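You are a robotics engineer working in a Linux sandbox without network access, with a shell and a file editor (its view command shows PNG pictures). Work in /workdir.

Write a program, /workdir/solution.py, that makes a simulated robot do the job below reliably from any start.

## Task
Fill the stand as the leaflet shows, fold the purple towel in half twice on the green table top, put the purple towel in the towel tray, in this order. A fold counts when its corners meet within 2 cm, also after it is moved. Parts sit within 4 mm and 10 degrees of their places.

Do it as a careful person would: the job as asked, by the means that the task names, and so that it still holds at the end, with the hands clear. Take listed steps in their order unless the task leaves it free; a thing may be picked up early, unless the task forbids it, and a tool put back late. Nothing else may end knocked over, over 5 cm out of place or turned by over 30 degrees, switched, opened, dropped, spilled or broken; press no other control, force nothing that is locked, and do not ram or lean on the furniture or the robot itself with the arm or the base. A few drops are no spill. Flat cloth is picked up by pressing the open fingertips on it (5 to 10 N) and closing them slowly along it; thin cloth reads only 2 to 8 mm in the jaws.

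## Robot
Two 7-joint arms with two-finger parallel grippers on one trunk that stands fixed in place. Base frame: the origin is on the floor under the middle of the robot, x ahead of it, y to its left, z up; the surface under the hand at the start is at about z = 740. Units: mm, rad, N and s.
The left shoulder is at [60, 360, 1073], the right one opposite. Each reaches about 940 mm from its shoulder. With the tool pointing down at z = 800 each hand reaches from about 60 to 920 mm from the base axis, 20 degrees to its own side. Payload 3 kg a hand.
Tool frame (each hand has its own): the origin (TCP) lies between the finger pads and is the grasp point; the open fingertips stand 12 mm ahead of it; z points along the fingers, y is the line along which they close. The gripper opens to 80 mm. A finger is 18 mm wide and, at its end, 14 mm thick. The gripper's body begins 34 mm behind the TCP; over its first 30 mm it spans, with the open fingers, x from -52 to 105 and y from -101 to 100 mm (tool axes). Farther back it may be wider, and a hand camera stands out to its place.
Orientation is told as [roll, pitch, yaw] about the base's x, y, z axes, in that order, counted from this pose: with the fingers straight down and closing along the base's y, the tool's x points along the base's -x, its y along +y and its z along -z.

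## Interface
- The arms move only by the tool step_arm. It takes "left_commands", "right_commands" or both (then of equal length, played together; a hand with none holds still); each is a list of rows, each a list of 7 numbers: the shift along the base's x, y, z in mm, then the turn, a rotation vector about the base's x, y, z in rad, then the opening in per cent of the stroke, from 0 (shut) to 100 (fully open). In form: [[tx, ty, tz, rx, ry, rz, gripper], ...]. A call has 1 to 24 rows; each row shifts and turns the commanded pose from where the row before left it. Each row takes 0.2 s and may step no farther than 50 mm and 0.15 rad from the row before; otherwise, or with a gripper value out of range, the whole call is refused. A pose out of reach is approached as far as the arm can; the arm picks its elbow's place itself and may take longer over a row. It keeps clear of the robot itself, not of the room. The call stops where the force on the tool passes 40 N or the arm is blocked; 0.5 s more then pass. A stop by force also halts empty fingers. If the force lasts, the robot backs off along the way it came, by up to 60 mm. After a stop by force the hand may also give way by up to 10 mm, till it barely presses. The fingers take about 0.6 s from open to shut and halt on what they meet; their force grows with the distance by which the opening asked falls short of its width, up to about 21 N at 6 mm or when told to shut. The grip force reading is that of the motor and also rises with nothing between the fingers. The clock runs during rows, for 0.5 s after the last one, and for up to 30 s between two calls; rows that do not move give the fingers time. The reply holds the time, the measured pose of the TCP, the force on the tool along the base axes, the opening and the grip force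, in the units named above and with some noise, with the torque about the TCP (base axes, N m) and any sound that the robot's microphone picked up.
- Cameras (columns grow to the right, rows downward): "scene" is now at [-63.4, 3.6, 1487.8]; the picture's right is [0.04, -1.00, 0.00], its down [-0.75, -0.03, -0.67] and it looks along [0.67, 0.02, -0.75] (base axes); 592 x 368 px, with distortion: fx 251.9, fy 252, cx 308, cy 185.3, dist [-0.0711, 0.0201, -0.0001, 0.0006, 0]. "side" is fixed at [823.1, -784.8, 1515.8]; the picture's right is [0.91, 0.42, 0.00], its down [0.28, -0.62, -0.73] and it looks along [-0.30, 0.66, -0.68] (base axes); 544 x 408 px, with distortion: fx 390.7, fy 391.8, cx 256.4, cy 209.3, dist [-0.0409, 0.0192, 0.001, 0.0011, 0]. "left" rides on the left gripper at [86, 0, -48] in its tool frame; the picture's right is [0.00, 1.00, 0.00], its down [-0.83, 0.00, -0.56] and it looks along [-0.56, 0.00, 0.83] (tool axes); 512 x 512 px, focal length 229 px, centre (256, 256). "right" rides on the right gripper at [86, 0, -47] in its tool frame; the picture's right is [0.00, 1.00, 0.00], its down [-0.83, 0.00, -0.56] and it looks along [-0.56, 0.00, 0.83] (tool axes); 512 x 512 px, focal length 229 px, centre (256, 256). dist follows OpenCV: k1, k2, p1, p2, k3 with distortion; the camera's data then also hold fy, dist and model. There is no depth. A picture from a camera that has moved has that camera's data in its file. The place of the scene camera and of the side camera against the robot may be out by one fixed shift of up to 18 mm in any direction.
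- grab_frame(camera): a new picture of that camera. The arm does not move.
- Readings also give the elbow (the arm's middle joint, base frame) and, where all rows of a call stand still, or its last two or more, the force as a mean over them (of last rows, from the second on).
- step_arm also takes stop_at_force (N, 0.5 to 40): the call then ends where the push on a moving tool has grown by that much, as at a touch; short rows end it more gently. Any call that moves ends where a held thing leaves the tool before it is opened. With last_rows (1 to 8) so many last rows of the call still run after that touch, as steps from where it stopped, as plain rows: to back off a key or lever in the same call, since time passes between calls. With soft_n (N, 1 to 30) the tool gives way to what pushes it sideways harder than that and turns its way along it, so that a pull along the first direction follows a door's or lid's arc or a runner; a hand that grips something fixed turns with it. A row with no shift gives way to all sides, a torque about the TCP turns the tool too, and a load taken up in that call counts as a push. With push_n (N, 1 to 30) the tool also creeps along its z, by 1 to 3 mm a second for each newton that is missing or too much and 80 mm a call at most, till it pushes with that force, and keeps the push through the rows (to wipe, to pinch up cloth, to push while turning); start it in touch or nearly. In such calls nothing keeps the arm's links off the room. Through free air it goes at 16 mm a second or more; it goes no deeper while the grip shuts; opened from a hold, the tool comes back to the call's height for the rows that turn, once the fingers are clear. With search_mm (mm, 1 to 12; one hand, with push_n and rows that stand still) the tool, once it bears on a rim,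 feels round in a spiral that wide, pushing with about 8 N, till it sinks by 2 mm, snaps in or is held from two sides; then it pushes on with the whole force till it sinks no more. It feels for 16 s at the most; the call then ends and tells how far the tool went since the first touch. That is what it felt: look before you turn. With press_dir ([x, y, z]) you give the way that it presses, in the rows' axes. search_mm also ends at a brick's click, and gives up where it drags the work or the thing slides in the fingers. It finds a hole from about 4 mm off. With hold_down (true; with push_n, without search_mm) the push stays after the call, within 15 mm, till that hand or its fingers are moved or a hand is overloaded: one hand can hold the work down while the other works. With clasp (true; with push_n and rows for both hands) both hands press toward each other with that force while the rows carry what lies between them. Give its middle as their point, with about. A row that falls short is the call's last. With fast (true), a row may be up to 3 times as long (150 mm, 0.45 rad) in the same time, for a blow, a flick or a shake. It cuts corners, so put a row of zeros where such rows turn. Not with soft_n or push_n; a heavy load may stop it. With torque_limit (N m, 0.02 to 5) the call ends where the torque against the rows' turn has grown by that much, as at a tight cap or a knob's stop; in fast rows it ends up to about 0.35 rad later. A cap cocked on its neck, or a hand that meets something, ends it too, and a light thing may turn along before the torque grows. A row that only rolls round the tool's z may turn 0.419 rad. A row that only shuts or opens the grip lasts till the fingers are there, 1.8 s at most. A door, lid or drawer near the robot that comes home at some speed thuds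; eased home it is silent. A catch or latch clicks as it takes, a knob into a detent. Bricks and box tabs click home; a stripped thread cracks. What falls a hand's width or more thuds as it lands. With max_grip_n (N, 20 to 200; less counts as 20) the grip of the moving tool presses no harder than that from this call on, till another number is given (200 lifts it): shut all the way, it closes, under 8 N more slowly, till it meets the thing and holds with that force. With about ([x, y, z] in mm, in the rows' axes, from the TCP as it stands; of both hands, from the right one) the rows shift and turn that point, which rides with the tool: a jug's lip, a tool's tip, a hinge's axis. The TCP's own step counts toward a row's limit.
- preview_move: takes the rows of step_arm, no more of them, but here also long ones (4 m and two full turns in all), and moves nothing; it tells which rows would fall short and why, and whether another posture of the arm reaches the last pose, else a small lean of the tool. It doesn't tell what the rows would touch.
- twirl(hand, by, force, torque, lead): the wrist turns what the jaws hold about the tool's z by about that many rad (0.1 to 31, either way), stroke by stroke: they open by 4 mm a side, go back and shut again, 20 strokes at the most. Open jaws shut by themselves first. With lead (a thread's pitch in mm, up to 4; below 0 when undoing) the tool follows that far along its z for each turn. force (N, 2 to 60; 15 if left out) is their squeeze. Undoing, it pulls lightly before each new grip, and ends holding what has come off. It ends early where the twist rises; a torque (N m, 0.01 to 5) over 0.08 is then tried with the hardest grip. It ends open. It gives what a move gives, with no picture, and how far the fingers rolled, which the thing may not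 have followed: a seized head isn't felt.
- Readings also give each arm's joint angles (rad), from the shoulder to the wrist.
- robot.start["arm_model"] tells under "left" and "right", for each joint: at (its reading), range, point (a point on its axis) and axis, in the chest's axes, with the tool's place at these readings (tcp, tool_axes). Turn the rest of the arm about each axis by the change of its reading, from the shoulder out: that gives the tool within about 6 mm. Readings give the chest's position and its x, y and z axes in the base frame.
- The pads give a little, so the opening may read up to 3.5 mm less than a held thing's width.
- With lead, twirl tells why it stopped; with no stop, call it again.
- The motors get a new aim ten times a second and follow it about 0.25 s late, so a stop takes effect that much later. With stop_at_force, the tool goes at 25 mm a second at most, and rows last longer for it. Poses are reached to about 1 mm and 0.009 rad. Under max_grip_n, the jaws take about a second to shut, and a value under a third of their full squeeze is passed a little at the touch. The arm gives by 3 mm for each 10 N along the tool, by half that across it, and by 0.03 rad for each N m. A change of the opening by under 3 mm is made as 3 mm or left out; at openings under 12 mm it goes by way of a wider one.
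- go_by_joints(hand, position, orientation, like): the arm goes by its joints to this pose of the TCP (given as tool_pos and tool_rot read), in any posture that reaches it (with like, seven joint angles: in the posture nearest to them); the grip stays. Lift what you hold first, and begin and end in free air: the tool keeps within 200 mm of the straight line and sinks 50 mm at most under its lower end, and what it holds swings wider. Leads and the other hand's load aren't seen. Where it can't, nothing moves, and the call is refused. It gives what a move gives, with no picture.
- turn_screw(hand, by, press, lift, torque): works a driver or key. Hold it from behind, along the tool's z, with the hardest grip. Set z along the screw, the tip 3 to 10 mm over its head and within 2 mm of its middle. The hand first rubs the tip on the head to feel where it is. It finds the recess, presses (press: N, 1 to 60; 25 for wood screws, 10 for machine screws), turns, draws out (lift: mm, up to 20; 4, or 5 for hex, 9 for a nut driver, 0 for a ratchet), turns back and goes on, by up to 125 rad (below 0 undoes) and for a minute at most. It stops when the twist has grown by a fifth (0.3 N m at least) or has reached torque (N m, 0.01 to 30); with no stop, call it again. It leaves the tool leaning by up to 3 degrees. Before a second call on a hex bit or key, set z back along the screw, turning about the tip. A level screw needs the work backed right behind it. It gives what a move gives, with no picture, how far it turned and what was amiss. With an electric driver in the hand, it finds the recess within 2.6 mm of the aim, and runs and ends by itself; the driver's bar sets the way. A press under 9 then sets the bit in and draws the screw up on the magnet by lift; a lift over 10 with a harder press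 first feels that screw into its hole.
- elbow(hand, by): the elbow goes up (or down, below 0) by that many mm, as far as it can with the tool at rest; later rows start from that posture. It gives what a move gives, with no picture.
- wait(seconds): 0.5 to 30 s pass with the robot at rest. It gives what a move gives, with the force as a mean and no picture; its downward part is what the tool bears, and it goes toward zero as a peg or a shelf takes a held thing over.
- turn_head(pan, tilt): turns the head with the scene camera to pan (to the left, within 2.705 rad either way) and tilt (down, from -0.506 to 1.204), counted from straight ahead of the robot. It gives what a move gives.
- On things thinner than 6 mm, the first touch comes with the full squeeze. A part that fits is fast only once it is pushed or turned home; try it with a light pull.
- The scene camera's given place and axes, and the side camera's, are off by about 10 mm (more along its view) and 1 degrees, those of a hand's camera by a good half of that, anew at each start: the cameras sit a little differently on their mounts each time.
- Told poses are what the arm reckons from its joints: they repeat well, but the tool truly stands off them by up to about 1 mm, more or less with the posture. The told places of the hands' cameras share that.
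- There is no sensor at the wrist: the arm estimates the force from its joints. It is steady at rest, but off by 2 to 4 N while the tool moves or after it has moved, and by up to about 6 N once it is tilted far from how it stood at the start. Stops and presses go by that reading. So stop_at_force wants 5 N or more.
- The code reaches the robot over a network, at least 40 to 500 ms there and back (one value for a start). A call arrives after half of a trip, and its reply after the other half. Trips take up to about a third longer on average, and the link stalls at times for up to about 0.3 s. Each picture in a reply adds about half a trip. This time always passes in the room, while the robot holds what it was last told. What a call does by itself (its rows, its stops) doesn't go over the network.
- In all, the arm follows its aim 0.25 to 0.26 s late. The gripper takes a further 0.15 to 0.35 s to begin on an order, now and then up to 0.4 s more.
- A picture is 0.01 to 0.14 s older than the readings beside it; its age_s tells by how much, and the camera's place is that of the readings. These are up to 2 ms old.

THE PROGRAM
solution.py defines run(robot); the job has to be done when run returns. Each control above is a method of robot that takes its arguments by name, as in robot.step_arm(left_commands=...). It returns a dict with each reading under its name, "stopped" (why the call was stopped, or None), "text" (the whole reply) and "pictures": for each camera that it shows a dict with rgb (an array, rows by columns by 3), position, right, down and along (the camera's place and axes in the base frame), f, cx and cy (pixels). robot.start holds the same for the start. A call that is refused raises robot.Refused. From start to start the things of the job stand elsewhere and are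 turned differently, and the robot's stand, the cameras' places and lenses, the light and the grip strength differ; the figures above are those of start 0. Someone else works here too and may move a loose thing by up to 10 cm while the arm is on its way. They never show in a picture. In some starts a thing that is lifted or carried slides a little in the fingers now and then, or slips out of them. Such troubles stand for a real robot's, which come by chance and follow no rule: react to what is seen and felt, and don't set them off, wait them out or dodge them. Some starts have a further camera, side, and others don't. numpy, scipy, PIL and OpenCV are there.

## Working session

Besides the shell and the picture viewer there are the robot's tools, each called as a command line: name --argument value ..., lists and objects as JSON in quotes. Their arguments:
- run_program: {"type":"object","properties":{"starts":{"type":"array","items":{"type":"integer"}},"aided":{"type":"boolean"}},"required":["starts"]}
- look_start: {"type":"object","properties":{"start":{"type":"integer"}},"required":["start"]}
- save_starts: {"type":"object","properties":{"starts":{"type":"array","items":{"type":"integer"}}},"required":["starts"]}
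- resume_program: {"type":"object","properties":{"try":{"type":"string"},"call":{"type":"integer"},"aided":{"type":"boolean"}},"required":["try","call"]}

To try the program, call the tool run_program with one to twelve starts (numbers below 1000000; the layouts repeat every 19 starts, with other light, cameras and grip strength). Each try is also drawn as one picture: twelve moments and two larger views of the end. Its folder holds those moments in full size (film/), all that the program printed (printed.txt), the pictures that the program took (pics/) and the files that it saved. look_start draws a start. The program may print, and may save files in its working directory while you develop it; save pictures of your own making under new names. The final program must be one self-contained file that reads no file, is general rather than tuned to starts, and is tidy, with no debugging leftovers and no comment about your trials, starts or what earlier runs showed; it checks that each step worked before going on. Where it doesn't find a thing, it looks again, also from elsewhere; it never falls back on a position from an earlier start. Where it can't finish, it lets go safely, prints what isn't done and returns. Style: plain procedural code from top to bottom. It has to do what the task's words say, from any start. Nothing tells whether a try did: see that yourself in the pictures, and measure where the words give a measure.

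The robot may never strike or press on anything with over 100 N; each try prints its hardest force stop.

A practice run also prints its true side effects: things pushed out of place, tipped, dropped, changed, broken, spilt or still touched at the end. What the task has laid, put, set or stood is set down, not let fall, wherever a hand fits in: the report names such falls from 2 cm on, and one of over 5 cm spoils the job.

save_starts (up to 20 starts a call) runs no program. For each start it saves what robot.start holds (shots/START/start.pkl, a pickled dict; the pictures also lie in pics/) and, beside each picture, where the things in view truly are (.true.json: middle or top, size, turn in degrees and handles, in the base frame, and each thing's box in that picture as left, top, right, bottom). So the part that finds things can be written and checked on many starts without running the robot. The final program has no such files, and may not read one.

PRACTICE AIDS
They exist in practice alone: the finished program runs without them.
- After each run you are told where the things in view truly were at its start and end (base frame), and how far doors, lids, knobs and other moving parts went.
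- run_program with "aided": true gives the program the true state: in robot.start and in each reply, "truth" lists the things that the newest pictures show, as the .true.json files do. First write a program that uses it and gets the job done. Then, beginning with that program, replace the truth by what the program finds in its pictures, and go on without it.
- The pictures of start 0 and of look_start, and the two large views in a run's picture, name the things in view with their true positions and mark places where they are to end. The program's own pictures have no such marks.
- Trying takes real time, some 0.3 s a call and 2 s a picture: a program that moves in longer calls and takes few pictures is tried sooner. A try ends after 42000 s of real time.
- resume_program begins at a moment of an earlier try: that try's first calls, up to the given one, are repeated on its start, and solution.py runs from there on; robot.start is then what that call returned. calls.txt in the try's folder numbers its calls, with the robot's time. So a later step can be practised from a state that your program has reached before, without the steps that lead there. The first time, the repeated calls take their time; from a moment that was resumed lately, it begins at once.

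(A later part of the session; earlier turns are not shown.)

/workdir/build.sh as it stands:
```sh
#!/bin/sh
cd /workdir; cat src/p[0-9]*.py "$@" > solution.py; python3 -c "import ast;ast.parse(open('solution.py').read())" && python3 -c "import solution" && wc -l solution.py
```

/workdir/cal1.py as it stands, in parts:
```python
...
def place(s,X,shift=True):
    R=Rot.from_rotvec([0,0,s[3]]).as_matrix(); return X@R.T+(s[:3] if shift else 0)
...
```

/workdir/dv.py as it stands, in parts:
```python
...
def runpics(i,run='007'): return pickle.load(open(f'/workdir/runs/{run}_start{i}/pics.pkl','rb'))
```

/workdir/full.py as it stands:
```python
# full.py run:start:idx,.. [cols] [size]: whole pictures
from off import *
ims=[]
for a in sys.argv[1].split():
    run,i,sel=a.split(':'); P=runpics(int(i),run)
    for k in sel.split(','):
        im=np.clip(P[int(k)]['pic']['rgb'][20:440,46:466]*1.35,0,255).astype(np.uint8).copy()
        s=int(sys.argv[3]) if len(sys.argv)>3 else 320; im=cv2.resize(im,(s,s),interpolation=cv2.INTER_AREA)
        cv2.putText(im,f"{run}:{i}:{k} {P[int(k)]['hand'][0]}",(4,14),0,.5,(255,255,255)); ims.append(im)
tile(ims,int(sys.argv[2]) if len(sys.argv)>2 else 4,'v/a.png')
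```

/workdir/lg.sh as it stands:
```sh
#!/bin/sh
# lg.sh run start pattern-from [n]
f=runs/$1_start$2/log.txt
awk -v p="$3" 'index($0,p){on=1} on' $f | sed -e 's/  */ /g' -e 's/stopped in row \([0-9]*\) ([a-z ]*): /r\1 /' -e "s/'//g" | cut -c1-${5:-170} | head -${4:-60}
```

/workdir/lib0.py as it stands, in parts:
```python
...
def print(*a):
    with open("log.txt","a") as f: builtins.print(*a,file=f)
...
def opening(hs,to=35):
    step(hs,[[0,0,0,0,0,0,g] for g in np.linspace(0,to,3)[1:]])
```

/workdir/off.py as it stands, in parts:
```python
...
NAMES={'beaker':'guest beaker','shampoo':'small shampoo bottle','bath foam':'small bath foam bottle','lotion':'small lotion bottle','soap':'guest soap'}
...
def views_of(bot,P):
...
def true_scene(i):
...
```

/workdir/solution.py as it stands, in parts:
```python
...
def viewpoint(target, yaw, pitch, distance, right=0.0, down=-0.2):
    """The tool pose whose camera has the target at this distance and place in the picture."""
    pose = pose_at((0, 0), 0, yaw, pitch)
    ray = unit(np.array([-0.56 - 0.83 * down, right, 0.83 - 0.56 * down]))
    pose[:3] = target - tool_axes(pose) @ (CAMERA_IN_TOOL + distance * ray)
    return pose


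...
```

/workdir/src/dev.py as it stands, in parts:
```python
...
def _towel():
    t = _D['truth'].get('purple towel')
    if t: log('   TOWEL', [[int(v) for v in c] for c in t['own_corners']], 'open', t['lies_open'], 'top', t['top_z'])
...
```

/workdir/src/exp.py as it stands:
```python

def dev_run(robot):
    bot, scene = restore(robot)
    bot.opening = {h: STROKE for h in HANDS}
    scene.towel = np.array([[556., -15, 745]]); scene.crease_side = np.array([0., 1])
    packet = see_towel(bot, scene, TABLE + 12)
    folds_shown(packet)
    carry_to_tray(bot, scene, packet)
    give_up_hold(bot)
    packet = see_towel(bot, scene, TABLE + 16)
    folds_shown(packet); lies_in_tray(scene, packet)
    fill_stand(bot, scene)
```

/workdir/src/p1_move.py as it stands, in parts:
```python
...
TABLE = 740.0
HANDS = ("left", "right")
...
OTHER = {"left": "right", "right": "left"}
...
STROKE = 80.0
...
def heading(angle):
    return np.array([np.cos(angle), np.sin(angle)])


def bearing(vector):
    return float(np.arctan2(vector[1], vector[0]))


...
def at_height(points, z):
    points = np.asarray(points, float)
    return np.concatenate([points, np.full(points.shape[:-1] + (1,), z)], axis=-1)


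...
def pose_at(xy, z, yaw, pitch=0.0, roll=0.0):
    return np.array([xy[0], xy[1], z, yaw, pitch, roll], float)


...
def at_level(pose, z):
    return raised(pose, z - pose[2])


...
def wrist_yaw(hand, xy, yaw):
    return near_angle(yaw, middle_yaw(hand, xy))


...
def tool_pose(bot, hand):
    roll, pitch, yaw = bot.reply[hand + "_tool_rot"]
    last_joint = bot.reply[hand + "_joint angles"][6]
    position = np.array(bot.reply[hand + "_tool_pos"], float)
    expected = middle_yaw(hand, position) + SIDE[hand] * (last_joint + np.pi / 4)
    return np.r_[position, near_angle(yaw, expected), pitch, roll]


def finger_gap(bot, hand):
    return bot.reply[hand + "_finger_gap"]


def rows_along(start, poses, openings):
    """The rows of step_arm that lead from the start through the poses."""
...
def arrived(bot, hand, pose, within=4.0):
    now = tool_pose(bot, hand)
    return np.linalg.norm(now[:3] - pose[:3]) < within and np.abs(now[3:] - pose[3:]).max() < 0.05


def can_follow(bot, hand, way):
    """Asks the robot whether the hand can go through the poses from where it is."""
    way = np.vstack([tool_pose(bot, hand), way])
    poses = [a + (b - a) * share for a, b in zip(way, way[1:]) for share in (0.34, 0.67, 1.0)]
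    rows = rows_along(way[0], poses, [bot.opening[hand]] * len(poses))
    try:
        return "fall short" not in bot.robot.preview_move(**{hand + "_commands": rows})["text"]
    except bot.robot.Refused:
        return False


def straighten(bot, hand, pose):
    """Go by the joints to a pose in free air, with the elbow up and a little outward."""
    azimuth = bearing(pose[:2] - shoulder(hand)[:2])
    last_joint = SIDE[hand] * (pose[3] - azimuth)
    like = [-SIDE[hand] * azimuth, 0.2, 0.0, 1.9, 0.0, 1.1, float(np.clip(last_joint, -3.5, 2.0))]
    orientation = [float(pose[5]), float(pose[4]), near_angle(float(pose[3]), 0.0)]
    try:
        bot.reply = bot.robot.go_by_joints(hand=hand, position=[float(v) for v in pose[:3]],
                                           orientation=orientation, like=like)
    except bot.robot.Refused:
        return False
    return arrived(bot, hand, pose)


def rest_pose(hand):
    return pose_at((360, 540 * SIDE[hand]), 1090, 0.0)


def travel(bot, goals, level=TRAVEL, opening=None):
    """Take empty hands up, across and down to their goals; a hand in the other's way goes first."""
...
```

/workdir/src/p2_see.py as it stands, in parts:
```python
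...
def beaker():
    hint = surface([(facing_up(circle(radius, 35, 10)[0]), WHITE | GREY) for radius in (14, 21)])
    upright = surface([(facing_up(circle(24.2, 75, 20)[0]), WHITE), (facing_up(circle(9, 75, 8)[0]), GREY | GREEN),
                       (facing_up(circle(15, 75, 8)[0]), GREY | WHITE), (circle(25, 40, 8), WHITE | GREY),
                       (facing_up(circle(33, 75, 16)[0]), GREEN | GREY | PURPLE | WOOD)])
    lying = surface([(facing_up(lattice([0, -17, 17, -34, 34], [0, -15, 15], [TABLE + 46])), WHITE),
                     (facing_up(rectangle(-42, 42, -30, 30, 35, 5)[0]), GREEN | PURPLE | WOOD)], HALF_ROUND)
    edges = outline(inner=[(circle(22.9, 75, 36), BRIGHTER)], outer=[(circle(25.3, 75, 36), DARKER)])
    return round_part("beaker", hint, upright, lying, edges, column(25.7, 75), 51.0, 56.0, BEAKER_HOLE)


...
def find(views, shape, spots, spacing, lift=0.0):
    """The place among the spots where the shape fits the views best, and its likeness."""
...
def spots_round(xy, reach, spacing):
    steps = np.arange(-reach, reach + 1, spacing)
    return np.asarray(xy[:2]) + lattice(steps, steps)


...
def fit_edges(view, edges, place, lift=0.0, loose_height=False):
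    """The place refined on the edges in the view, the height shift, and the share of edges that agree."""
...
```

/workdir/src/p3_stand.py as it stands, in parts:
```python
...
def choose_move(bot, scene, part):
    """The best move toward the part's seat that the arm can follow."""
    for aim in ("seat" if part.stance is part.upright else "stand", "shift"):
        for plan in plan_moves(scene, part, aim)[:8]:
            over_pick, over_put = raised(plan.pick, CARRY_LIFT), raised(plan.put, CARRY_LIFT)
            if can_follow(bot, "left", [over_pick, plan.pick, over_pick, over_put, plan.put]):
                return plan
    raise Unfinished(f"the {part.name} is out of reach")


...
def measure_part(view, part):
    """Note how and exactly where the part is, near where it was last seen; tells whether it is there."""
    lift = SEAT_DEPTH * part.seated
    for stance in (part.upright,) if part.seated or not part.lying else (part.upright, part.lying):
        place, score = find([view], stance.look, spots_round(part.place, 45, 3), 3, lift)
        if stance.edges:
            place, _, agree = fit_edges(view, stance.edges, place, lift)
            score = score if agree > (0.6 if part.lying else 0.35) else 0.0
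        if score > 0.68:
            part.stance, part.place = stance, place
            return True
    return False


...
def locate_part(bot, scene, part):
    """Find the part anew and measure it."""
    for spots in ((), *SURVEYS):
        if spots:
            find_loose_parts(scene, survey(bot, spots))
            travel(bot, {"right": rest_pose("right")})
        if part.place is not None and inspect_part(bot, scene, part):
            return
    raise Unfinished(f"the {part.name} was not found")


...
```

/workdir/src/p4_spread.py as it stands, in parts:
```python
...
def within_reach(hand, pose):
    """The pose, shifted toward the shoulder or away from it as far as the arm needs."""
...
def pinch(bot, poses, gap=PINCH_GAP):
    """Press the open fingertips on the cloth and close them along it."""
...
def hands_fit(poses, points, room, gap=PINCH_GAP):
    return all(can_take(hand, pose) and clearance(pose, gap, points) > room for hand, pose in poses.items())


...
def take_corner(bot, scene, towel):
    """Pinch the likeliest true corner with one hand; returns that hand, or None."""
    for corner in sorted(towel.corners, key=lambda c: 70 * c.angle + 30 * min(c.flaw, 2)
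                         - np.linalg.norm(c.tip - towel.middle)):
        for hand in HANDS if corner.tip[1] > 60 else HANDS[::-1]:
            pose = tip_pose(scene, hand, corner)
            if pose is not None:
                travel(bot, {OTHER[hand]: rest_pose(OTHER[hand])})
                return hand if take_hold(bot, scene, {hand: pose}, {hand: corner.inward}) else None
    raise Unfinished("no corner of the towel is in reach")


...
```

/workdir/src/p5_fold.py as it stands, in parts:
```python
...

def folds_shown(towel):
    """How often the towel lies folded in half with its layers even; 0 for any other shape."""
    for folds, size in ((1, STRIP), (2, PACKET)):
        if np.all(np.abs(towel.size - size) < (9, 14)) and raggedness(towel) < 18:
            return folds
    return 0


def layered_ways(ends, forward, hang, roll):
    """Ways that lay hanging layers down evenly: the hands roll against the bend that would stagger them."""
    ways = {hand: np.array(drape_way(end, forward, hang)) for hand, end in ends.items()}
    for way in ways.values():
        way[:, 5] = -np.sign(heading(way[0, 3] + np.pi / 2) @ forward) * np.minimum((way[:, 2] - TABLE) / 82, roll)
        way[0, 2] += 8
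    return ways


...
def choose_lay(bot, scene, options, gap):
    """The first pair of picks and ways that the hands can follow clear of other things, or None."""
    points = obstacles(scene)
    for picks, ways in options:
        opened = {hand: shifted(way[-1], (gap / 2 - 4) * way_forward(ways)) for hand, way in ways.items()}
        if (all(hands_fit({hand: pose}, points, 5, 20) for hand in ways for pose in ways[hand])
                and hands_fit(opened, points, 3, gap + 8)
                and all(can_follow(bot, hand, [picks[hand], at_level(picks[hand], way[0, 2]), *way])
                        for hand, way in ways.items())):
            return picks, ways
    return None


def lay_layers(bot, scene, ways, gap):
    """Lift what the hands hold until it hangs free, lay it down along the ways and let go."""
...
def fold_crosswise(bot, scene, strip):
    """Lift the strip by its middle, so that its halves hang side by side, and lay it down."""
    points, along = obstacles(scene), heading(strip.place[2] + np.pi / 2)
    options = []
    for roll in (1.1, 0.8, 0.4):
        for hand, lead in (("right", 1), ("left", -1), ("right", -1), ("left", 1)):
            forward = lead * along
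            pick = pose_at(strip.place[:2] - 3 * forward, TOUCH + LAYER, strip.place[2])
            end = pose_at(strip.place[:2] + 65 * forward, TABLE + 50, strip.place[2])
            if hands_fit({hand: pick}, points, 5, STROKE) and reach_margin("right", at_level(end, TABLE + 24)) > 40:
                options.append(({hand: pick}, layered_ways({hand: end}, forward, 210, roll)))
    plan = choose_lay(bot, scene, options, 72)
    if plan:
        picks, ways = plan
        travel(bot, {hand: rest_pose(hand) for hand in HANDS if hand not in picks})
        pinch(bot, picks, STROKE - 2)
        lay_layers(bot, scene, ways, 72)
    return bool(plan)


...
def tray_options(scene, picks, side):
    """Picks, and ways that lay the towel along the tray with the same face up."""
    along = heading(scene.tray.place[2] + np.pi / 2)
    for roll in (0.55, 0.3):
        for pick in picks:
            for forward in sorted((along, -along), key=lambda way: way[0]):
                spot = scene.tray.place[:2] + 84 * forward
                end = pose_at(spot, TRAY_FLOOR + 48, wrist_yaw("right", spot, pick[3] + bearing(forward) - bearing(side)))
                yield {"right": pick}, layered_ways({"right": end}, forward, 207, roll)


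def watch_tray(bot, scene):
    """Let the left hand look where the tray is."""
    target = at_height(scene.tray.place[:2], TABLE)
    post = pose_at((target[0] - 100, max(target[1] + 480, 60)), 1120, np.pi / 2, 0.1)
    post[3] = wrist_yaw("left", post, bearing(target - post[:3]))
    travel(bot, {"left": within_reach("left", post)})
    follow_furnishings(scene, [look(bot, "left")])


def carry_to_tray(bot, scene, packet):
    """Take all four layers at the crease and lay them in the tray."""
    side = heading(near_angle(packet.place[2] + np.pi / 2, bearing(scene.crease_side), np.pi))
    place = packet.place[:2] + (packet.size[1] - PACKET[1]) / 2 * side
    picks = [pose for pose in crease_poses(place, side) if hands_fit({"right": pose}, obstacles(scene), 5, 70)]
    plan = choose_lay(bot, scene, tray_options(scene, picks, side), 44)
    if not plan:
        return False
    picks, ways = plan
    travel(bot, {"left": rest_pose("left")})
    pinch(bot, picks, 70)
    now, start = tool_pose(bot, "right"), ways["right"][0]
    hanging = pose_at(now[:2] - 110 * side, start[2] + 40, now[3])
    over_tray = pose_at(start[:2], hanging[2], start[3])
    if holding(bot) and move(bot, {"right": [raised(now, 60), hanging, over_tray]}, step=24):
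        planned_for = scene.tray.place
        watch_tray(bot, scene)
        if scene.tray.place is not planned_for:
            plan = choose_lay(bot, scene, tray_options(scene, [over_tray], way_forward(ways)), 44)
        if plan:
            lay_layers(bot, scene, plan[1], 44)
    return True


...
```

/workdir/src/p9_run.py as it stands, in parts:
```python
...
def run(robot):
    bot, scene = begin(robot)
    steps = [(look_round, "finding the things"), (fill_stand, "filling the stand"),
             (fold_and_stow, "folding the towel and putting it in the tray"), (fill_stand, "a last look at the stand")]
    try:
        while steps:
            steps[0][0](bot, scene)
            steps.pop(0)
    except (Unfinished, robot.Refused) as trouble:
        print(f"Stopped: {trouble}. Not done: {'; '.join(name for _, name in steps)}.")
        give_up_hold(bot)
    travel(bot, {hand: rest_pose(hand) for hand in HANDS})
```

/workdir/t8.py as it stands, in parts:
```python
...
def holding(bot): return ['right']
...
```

```bash
cd /workdir && sed -i 's/circle(22.9, 75, 36), BRIGHTER)\], outer=\[(circle(25.3, 75, 36)/circle(22.8, 75, 36), BRIGHTER)], outer=[(circle(26.2, 75, 36)/' src/p2_see.py && cat > t9.py <<'E'
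exec(open("off.py").read())
import collections
pos=collections.defaultdict(list); neg=collections.defaultdict(list)
for d in sorted(glob.glob('runs/00[89]_start*/pics.pkl'))+sorted(glob.glob('runs/027_start*/pics.pkl')):
    run,i=d.split('/')[1].split('_start'); i=int(i)
    P=runpics(i,run); bot,scene=true_scene(i%19)
    for k,p in enumerate(P):
        if p['hand']!='left' or k<12 and run!='027': continue
        v=views_of(bot,[p])[0]
        for b in scene.parts:
            t=[t for t in p['truth'] or [] if t['name']==NAMES[b.name]]
            if not t: continue
            c=np.array(t[0]['centre'],float); top=t[0]['foot_top_z']
            if np.linalg.norm(v.origin[:2]-c[:2])>25 or v.origin[2]-top[1]>175 or top[0]>750 or p['reply']['left_finger_gap']<70: continue
            lift=6.0*(top[0]>743)
            for o in scene.parts:
              for name,st in (('up',o.upright),('ly',o.lying)):
                if st is None: continue
                pl,sc=find([v],st.look,spots_round(c,45,3),3,lift); ag=1
                if st.edges: pl,_,ag=fit_edges(v,st.edges,pl,lift)
                true=o is b and (name=='ly')==(t[0]['tilt']>45)
                t2=[t for t in p['truth'] if t['name']==NAMES[o.name]]
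                if true: pos[o.name,name].append((round(float(sc),2),round(float(ag),2),f'{run}:{i}:{k}'))
                elif not(t2 and name=='up' and np.linalg.norm(pl[:2]-t2[0]['centre'][:2])<8): neg[o.name,name].append((round(float(sc),2),round(float(ag),2),b.name,f'{run}:{i}:{k}'))
for k,v in pos.items(): print('POS',k,len(v),sorted(v)[:2],sorted(v,key=lambda a:a[1])[:3])
for k,v in neg.items(): print('NEG',k,len(v),sorted([a for a in v if a[1]>.35])[-3:])
E
time python3 t9.py
```

```text
Traceback (most recent call last):
  File "/workdir/t9.py", line 14, in <module>
    if np.linalg.norm(v.origin[:2]-c[:2])>25 or v.origin[2]-top[1]>175 or top[0]>750 or p['reply']['left_finger_gap']<70: continue
                                                                                        ~^^^^^^^^^
KeyError: 'reply'

real	0m0.533s
user	0m0.620s
sys	0m0.103s
```

```bash
cd /workdir && sed -i "s/p\['reply'\]\['left_finger_gap'\]<70/p.get('gap',80)<70/" t9.py && time python3 t9.py
```

```text
POS ('beaker', 'up') 29 [(1.0, 0.71, '009:13:18'), (1.0, 0.86, '009:13:16')] [(1.0, 0.71, '009:13:18'), (1.0, 0.86, '009:13:16'), (1.0, 0.86, '009:13:27')]
POS ('shampoo', 'up') 23 [(0.76, 0.75, '009:1:33'), (0.79, 0.64, '009:10:20')] [(0.79, 0.64, '009:10:20'), (0.82, 0.68, '009:13:33'), (0.76, 0.75, '009:1:33')]
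POS ('bath foam', 'up') 19 [(0.85, 1.0, '008:0:27'), (0.85, 1.0, '009:0:27')] [(0.88, 0.96, '008:0:24'), (0.99, 0.96, '008:11:24'), (0.99, 0.96, '009:2:24')]
POS ('lotion', 'up') 16 [(0.76, 0.64, '008:11:28'), (0.8, 0.54, '027:2:13')] [(0.8, 0.54, '027:2:13'), (0.76, 0.64, '008:11:28'), (0.85, 0.79, '009:0:28')]
POS ('soap', 'up') 25 [(1.0, 0.48, '009:2:35'), (1.0, 0.48, '009:7:35')] [(1.0, 0.48, '009:2:35'), (1.0, 0.48, '009:7:35'), (1.0, 0.5, '008:1:36')]
NEG ('beaker', 'ly') 112 [(0.77, 1.0, 'bath foam', '008:1:27'), (0.77, 1.0, 'lotion', '008:10:31'), (0.77, 1.0, 'lotion', '027:2:13')]
NEG ('shampoo', 'up') 80 [(0.58, 1.0, 'lotion', '009:0:31'), (0.58, 1.0, 'lotion', '009:7:31'), (0.61, 0.93, 'lotion', '008:11:31')]
NEG ('shampoo', 'ly') 112 [(0.79, 1.0, 'beaker', '009:1:19'), (0.79, 1.0, 'beaker', '009:1:20'), (0.81, 1.0, 'beaker', '009:13:18')]
NEG ('bath foam', 'up') 89 [(0.58, 1.0, 'shampoo', '009:2:20'), (0.58, 1.0, 'shampoo', '009:2:23'), (0.58, 1.0, 'shampoo', '009:7:20')]
NEG ('bath foam', 'ly') 112 [(0.8, 1.0, 'lotion', '009:2:31'), (0.81, 1.0, 'beaker', '009:13:18'), (0.83, 1.0, 'lotion', '027:2:13')]
NEG ('lotion', 'up') 96 [(0.58, 1.0, 'shampoo', '009:7:20'), (0.61, 1.0, 'shampoo', '008:11:23'), (0.61, 1.0, 'shampoo', '009:2:23')]
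NEG ('lotion', 'ly') 112 [(0.79, 1.0, 'beaker', '009:1:19'), (0.79, 1.0, 'beaker', '009:1:20'), (0.81, 1.0, 'beaker', '009:13:18')]
NEG ('soap', 'up') 87 [(0.49, 0.42, 'shampoo', '009:2:23')]
NEG ('beaker', 'up') 82 []
real	0m43.621s
user	0m42.786s
sys	0m0.940s
```

```bash
cd /workdir && sed -i "s/pl,sc=find(\[v\],st.look,spots_round(c,45,3),3,lift); ag=1/sp=spots_round(c,45,3); oth=np.array([q['centre'][:2] for q in p['truth'] if q['name'] in NAMES.values() and q['name']!=NAMES[o.name]]+[(0,0)]); sp=sp[np.linalg.norm(sp[:,None]-oth,axis=2).min(axis=1)>(40 if name=='ly' else 0)]; pl,sc=find([v],st.look,sp,3,lift); ag=1/" t9.py && python3 t9.py | grep "'ly'"; python3 - <<'E'
exec(open("/workdir/off.py").read())
P=runpics(0,'008'); bot,scene=true_scene(0)
for k,p in enumerate(P):
    for t in p['truth'] or []:
        if t.get('tilt',0)>45 and 'bottle' in t['name']:
            v=views_of(bot,[p])[0]; b=[b for b in scene.parts if NAMES[b.name]==t['name']][0]
            print(k,p['hand'],v.origin,t['centre'],t['yaw'],find([v],b.lying.look,spots_round(t['centre'],45,3),3))
E
```

```text
NEG ('beaker', 'ly') 112 [(0.74, 1.0, 'beaker', '008:7:16'), (0.74, 1.0, 'beaker', '009:0:16'), (0.74, 1.0, 'beaker', '009:0:19')]
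NEG ('shampoo', 'ly') 112 [(0.76, 1.0, 'bath foam', '008:0:27'), (0.76, 1.0, 'beaker', '009:13:27'), (0.79, 1.0, 'bath foam', '009:10:28')]
NEG ('bath foam', 'ly') 112 [(0.76, 1.0, 'beaker', '009:13:27'), (0.76, 1.0, 'shampoo', '008:7:23'), (0.76, 1.0, 'shampoo', '009:7:23')]
NEG ('lotion', 'ly') 112 [(0.72, 1.0, 'beaker', '009:13:23'), (0.72, 1.0, 'beaker', '009:13:26'), (0.76, 1.0, 'beaker', '009:13:27')]
30 left [577.1 373.5 932.4] [659.0, 230.0, 753.0] 56.0 (array([657.5, 231.9,  -0.6]), np.float64(0.8043478260869565))
31 left [470.7  12.5 949.7] [659.0, 230.0, 753.0] 56.0 (array([0., 0., 0.]), 0.0)
32 left [ 298.4  325.6 1189.9] [659.0, 230.0, 753.0] 56.0 (array([657.1, 228.9,  -0.5]), np.float64(0.782608695652174))
33 right [ 300.7 -330.2 1191.6] [659.0, 230.0, 753.0] 56.0 (array([644.4, 222.1,  -0.2]), np.float64(0.9310344827586207))
34 left [ 478.1  204.6 1189.3] [659.0, 230.0, 753.0] 56.0 (array([661.5, 229.2,  -0.6]), np.float64(0.8913043478260869))
35 right [ 481.7 -210.6 1192.1] [659.0, 230.0, 753.0] 56.0 (array([647.1, 217.7,  -0.5]), np.float64(0.9347826086956522))
36 left [628.  246.2 949.7] [659.0, 230.0, 753.0] 56.0 (array([659.8, 229.5,  -0.6]), np.float64(1.0))
37 left [ 256.7  474.2 1190.1] [659.0, 230.0, 753.0] 56.0 (array([653.1, 226.3,  -0.8]), np.float64(0.8695652173913044))
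38 right [ 262.2 -479.8 1191.6] [659.0, 230.0, 753.0] 56.0 (array([0., 0., 0.]), 0.0)
39 left [ 398.4  294.2 1190.5] [659.0, 230.0, 753.0] 56.0 (array([661.1, 228.3,  -0.6]), np.float64(0.8043478260869565))
40 right [ 401.4 -300.9 1192.1] [659.0, 230.0, 753.0] 56.0 (array([645.7, 218.6,  -0.5]), np.float64(0.95))
41 left [ 556.8  195.  1189.4] [659.0, 230.0, 753.0] 56.0 (array([660.9, 228.5,  -0.7]), np.float64(0.9782608695652174))
42 right [ 560.8 -199.8 1191.4] [659.0, 230.0, 753.0] 56.0 (array([650. , 221. ,  -0.4]), np.float64(0.9782608695652174))
43 left [632.7 240.5 949.8] [659.0, 230.0, 753.0] 56.0 (array([659.7, 229.2,  -0.6]), np.float64(1.0))
```

```bash
cd /workdir && python3 - <<'E'
def sub(p,a,b):
    s=open(p).read(); assert s.count(a)==1,(p,a,s.count(a)); open(p,'w').write(s.replace(a,b))
sub('src/p3_stand.py','''            score = score if agree > (0.6 if part.lying else 0.35) else 0.0
        if score > 0.68:
''','''            score = score if agree > 0.35 else 0.0
        if score > (0.68 if stance is part.upright else 0.86):
''')
sub('src/p3_stand.py','can_follow(bot, "left", [over_pick, plan.pick, over_pick, over_put, plan.put])','can_follow(bot, {"left": [over_pick, plan.pick, over_pick, over_put, plan.put]})')
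sub('src/p1_move.py','''def can_follow(bot, hand, way):
    """Asks the robot whether the hand can go through the poses from where it is."""
    way = np.vstack([tool_pose(bot, hand), way])
    poses = [a + (b - a) * share for a, b in zip(way, way[1:]) for share in (0.34, 0.67, 1.0)]
    rows = rows_along(way[0], poses, [bot.opening[hand]] * len(poses))
    try:
        return "fall short" not in bot.robot.preview_move(**{hand + "_commands": rows})["text"]
''','''def can_follow(bot, ways):
    """Asks the robot whether the hands can go through their poses from where they are."""
    commands = {}
    for hand, way in ways.items():
        way = np.vstack([tool_pose(bot, hand), way])
        poses = [a + (b - a) * share for a, b in zip(way, way[1:]) for share in (0.34, 0.67, 1.0)]
        commands[hand + "_commands"] = rows_along(way[0], poses, [bot.opening[hand]] * len(poses))
    try:
        return "fall short" not in bot.robot.preview_move(**commands)["text"]
''')
s=open('src/p1_move.py').read()
a=s.index('def straighten('); b=s.index('def rest_pose(')
s=s[:a]+s[b:]
s=s.rstrip('\n')+'''


def park(bot, hands):
    """Take empty hands out of the way."""
    goals = {hand: rest_pose(hand) for hand in hands if not arrived(bot, hand, rest_pose(hand))}
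    if goals:
        travel(bot, goals)


'''
open('src/p1_move.py','w').write(s)
for p in ('src/p3_stand.py','src/p4_spread.py','src/p9_run.py'):
    s=open(p).read()
    s=s.replace('travel(bot, {"right": rest_pose("right")})','park(bot, ["right"])').replace('travel(bot, {OTHER[hand]: rest_pose(OTHER[hand])})','park(bot, [OTHER[hand]])').replace('travel(bot, {hand: rest_pose(hand) for hand in HANDS})','park(bot, HANDS)')
    open(p,'w').write(s)
sub('src/p5_fold.py','''        if (all(hands_fit({hand: pose}, points, 5, 20) for hand in ways for pose in ways[hand])
                and hands_fit(opened, points, 3, gap + 8)
                and all(can_follow(bot, hand, [picks[hand], at_level(picks[hand], way[0, 2]), *way])
                        for hand, way in ways.items())):
            return picks, ways
''','''        if hands_fit(opened, points, 3, gap + 8) and all(hands_fit({hand: pose}, points, 5, 20)
                                                         for hand in ways for pose in ways[hand]):
            park(bot, set(HANDS) - set(ways))
            if can_follow(bot, {hand: [picks[hand], at_level(picks[hand], way[0, 2]), *way] for hand, way in ways.items()}):
                return picks, ways
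''')
sub('src/p5_fold.py','''        picks, ways = plan
        travel(bot, {hand: rest_pose(hand) for hand in HANDS if hand not in picks})
        pinch(bot, picks, STROKE - 2)
        lay_layers(bot, scene, ways, 72)
''','''        pinch(bot, plan[0], STROKE - 2)
        lay_layers(bot, scene, plan[1], 72)
''')
sub('src/p5_fold.py','''    travel(bot, {"left": rest_pose("left")})
''','')
sub('src/p5_fold.py','''    target = at_height(scene.tray.place[:2], TABLE)
    post = pose_at((target[0] - 100, max(target[1] + 480, 60)), 1120, np.pi / 2, 0.1)
    post[3] = wrist_yaw("left", post, bearing(target - post[:3]))
    travel(bot, {"left": within_reach("left", post)})
''','''    post = viewpoint(at_height(scene.tray.place[:2], TABLE), -1.35, -0.55, 660)
    travel(bot, {"left": within_reach("left", post)})
''')
E
grep -n "straighten" src/p*.py; ./build.sh src/dev.py src/state.py src/exp.py; python3 -c "
from solution import *
for t in ((603,-534),(466,-246),(698,-479),(613,-576)): p=viewpoint(at_height(t,TABLE),-1.35,-0.55,660); print(p,within_reach('left',p))"
```

```text
1638 solution.py
[ 507.3  -107.64 1130.01   -1.35   -0.55    0.  ] [ 507.3  -107.64 1130.01   -1.35   -0.55    0.  ]
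[ 370.3   180.36 1130.01   -1.35   -0.55    0.  ] [ 370.3   180.36 1130.01   -1.35   -0.55    0.  ]
[ 602.3   -52.64 1130.01   -1.35   -0.55    0.  ] [ 602.3   -52.64 1130.01   -1.35   -0.55    0.  ]
[ 517.3  -149.64 1130.01   -1.35   -0.55    0.  ] [ 517.3  -149.64 1130.01   -1.35   -0.55    0.  ]
```

resume_program --try "023_start2" --call 200 --aided true

```text
start 2: the program ran to its end; ended at 451 s after 32 calls; force stops 0; side effects: none; picture: runs/028_start2/film.png
truly, at the start (base frame, mm): guest stand middle [627.0, 390.0, 751.0], turned 35.0 degrees; guest beaker middle [691.0, 15.0, 778.0], turned -153.0 degrees; small shampoo bottle middle [539.0, 35.0, 778.0], turned -157.0 degrees; small bath foam bottle middle [491.0, 101.0, 778.0], turned -105.0 degrees; small lotion bottle middle [565.0, 182.0, 778.0], turned -109.0 degrees; guest soap middle [444.0, 198.0, 751.0], turned 31.0 degrees; purple towel middle [632.0, -106.0, 763.0], its own corners [[521.0, -160.0, 743.0], [632.0, -199.0, 767.0], [789.0, -146.0, 743.0], [570.0, -166.0, 793.0]], 26% lying open; green table top top [715.0, -100.0, 740.0], turned -90.0 degrees; towel tray top [603.0, -534.0, 744.0], turned -117.0 degrees; towel tray middle [603.0, -534.0, 752.0], turned -117.0 degrees
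truly, at the end (base frame, mm): guest stand middle [628.0, 390.0, 751.0], turned 34.0 degrees; guest beaker middle [593.0, 443.0, 784.0], turned -118.0 degrees; small shampoo bottle middle [597.0, 360.0, 784.0], turned -167.0 degrees; small bath foam bottle middle [633.0, 384.0, 784.0], turned -114.0 degrees; small lotion bottle middle [668.0, 408.0, 784.0], turned -36.0 degrees; guest soap middle [667.0, 336.0, 757.0], turned 34.0 degrees; purple towel middle [579.0, -516.0, 756.0], its own corners [[708.0, -516.0, 758.0], [698.0, -509.0, 768.0], [706.0, -496.0, 747.0], [707.0, -502.0, 755.0]], 27% lying open; green table top top [715.0, -100.0, 740.0], turned -90.0 degrees; towel tray top [603.0, -534.0, 744.0], turned -117.0 degrees; guest stand leaflet middle [912.0, 212.0, 873.0], turned -97.0 degrees; towel tray middle [603.0, -534.0, 752.0], turned -117.0 degrees
```

```bash
cd /workdir && ./lg.sh 028 2 "> carry" 70 200 | grep -v " pic \|find\|fit_edges"; python3 full.py 028:2:2,3,4 3 400
```

```text
[3] 385/9 > carry_to_tray 
[4] 389/20 . 13 l [359.3, 541.6, 1089.8] [-0.01 0. 0. ] F[1.2, -1.3, -0.1] g80.0 
[5] 389/20 > pinch {right:[555.17 69.52 764. 0.02 0. -0.2 ]} 70
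[6] 393/37 . 12 r [555.1, 71.4, 788.1] [ 0.02 -0.01 -0.2 ] F[0.4, -1.0, 2.0] g69.9 
[7] 396/53 . 7 {stop_at_force: 7, max_grip_n: 200} r [555.1, 69.2, 763.9] [ 0.02 0. -0.2 ] F[0.7, -0.3, 1.5] g69.9 
[8] 397/76 . 5 {push_n: 8} r [555.2, 69.6, 762.1] [ 0.02 0. -0.19] F[-1.6, -2.5, 9.8] g69.3 
[9] 405/207 . 19 {push_n: 8} r [556.4, 68.9, 762.9] [ 0.02 -0. -0.2 ] F[0.8, -0.4, 7.0] g12.5 
[10] 406/222 . 1 r [556.4, 68.9, 762.9] [ 0.02 -0. -0.2 ] F[0.8, -0.4, 7.1] g12.5 
[10] 406/222 < pinch None
[11] 411/325 . 24 r [643.2, -283.3, 1015.3] [0.47 0. 0. ] F[1.2, 0.1, 0.9] g11.6 
[12] 415/402 . 16 r [761.9, -615.9, 1014.7] [1.1 0. 0. ] F[-0.2, 0.8, 1.2] g11.6 
[12] 415/402 > watch_tray 
[13] 419/473 . 17 l [506.0, -107.5, 1130.7] [-1.35 -0.55 0. ] F[0.9, 0.3, -0.1] g80.0 
[14] 419/476 < watch_tray None
[14] 419/476 > lay_layers {right:<(5, 6)>} 44
[15] 422/513 . 8 r [764.5, -615.4, 979.3] [ 1.1 0. -0.55] F[2.2, -1.4, 0.9] g11.3 
[16] 426/578 . 19 r [527.9, -496.1, 792.5] [ 1.1 0. -0.55] F[2.0, 0.1, 2.1] g11.3 
[16] 426/578 > release {right:<(5, 6)>} [-0.89 0.45] 44
[17] 428/604 . 4 r [512.4, -488.4, 792.1] [ 1.1 0. -0.55] F[1.4, 1.5, 1.9] g52.2 
[18] 430/623 . 5 r [500.1, -482.3, 874.9] [ 1.1 0. -0.55] F[1.8, 0.0, 1.1] g52.2 
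[18] 430/623 < release None
[18] 430/623 < lay_layers None
[18] 430/623 < carry_to_tray True
[18] 430/623 > give_up_hold 
[18] 430/623 < give_up_hold None
[19] 435/633 . 15 l [502.2, -174.3, 1110.0] [-0.01 0.3 -0. ] F[1.1, -0.8, 0.5] g80.0 r [647.5, -694.6, 1109.7] [ 0. 0.3 -0.01] F[0.2, -0.4, 1.8] g80.0 
[21] 435/637 TOWEL [[708, -516, 758], [698, -509, 768], [706, -496, 747], [707, -502, 755]] open 0.27 top 776.0
[21] 435/637 seen 31764 [([641, -629], 1.9, 0.3), ([705, -502], 1.8, 0.4), ([511, -412], 1.8, 0.2), ([459, -533], 1.9, 0.8)]
[21] 435/637 rect [ 579.39 -520.01 1.1 ] [142.63 222.92] 10.9
[21] 435/637 = folds_shown 2 0.0s
[21] 435/637 = lies_in_tray True 0.0s
[22] 439/644 . 10 r [360.0, -540.3, 1090.1] [0. 0. 0.] F[-0.3, 0.0, 2.7] g80.0 
[22] 439/644 > inspect_part beaker
[23] 443/654 . 17 l [679.0, 443.4, 906.8] [ 0. 0. -0.] F[0.6, -0.7, 1.6] g80.0 
[24] 443/656 err beaker [ 0.67 -0.63] -74.2 z [746.0, 821.0] tilt 0
[24] 443/656 < inspect_part True
[24] 443/656 = sits_in_stand True 0.1s
[24] 443/656 > inspect_part shampoo
[25] 445/660 . 2 l [682.0, 361.6, 909.7] [0.01 0. 0.01] F[0.0, -1.1, -1.5] g80.0 
[26] 445/662 err shampoo [0.51 0.22] -13.9 z [746.0, 822.0] tilt 0
[26] 445/662 < inspect_part True
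[26] 445/662 = sits_in_stand True 0.1s
[26] 445/662 > inspect_part bath foam
[27] 447/666 . 1 l [717.4, 383.0, 909.3] [ 0.01 0. -0. ] F[-0.5, -0.2, 1.0] g80.0 
[28] 447/667 err bath foam [0.17 0.15] -36.8 z [746.0, 822.0] tilt 0
[28] 447/667 < inspect_part True
[28] 447/667 = sits_in_stand True 0.1s
[28] 447/667 > inspect_part lotion
[29] 448/670 . 1 l [753.9, 410.1, 908.6] [ 0. 0. -0.] F[-0.8, -1.0, -0.6] g80.0 
[30] 448/671 err lotion [-0.02 -0.4 ] 32.1 z [746.0, 822.0] tilt 0
[30] 448/671 < inspect_part True
[30] 448/671 = sits_in_stand True 0.1s
[30] 448/671 > inspect_part soap
```

View /workdir/v/a.png

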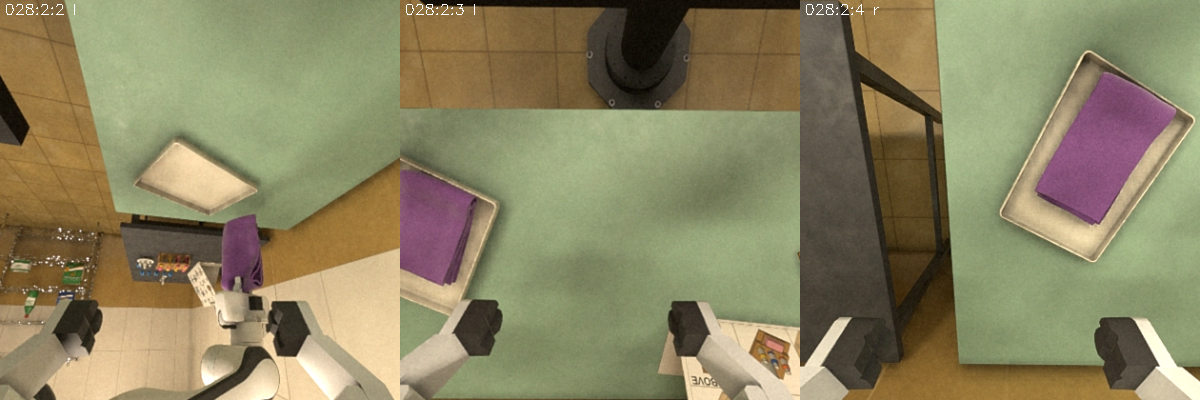

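```bash
cd /workdir && df -h . | tail -1; nproc; python3 - <<'E'
def sub(p,a,b):
    s=open(p).read(); assert s.count(a)==1,(p,a,s.count(a)); open(p,'w').write(s.replace(a,b))
sub('src/p5_fold.py','''def layered_ways(ends, forward, hang, roll):''','''def layered_ways(ends, forward, hang, roll, last_roll=0.6):''')
sub('src/p5_fold.py','''        way[:, 5] = -np.sign(heading(way[0, 3] + np.pi / 2) @ forward) * np.minimum((way[:, 2] - TABLE) / 82, roll)
''','''        rolls = np.minimum((way[:, 2] - TABLE) / 82, [roll] * 4 + [last_roll])
        way[:, 5] = -np.sign(heading(way[0, 3] + np.pi / 2) @ forward) * rolls
''')
sub('src/p5_fold.py','''    for roll in (0.55, 0.3):
        for pick in picks:''','''    for last_roll in (0.55, 0.3):
        for pick in picks:''')
sub('src/p5_fold.py','forward, 207, roll)','forward, 207, TRAY_ROLL, last_roll)')
sub('src/p5_fold.py','+ 84 * forward','+ 64 * forward')
sub('src/p5_fold.py','- 3 * forward','- CROSS_OFFSET * forward')
sub('src/p5_fold.py','def folds_shown(','CROSS_OFFSET = 3.0\nTRAY_ROLL = 0.0\n\n\ndef folds_shown(')
E
cat > src/exp.py <<'E'

_CAP = 760
TRAY_ROLL = (0.0, 0.3)[_START % 2]
CROSS_OFFSET = (3.0, 5.0)[_START // 2 % 2]
_move = move
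def move(bot, ways, *a, **k):
    r = _move(bot, ways, *a, **k)
    held = [h for h in holding(bot) if finger_gap(bot, h) < 19 and h in ways]
    if held:
        bot.robot.grab_frame(camera=held[-1]); _towel()
    return r
E
./build.sh src/dev.py src/exp.py
```

```text
/dev/vda        252G  2.8G   79G   4% /
2
1628 solution.py
```

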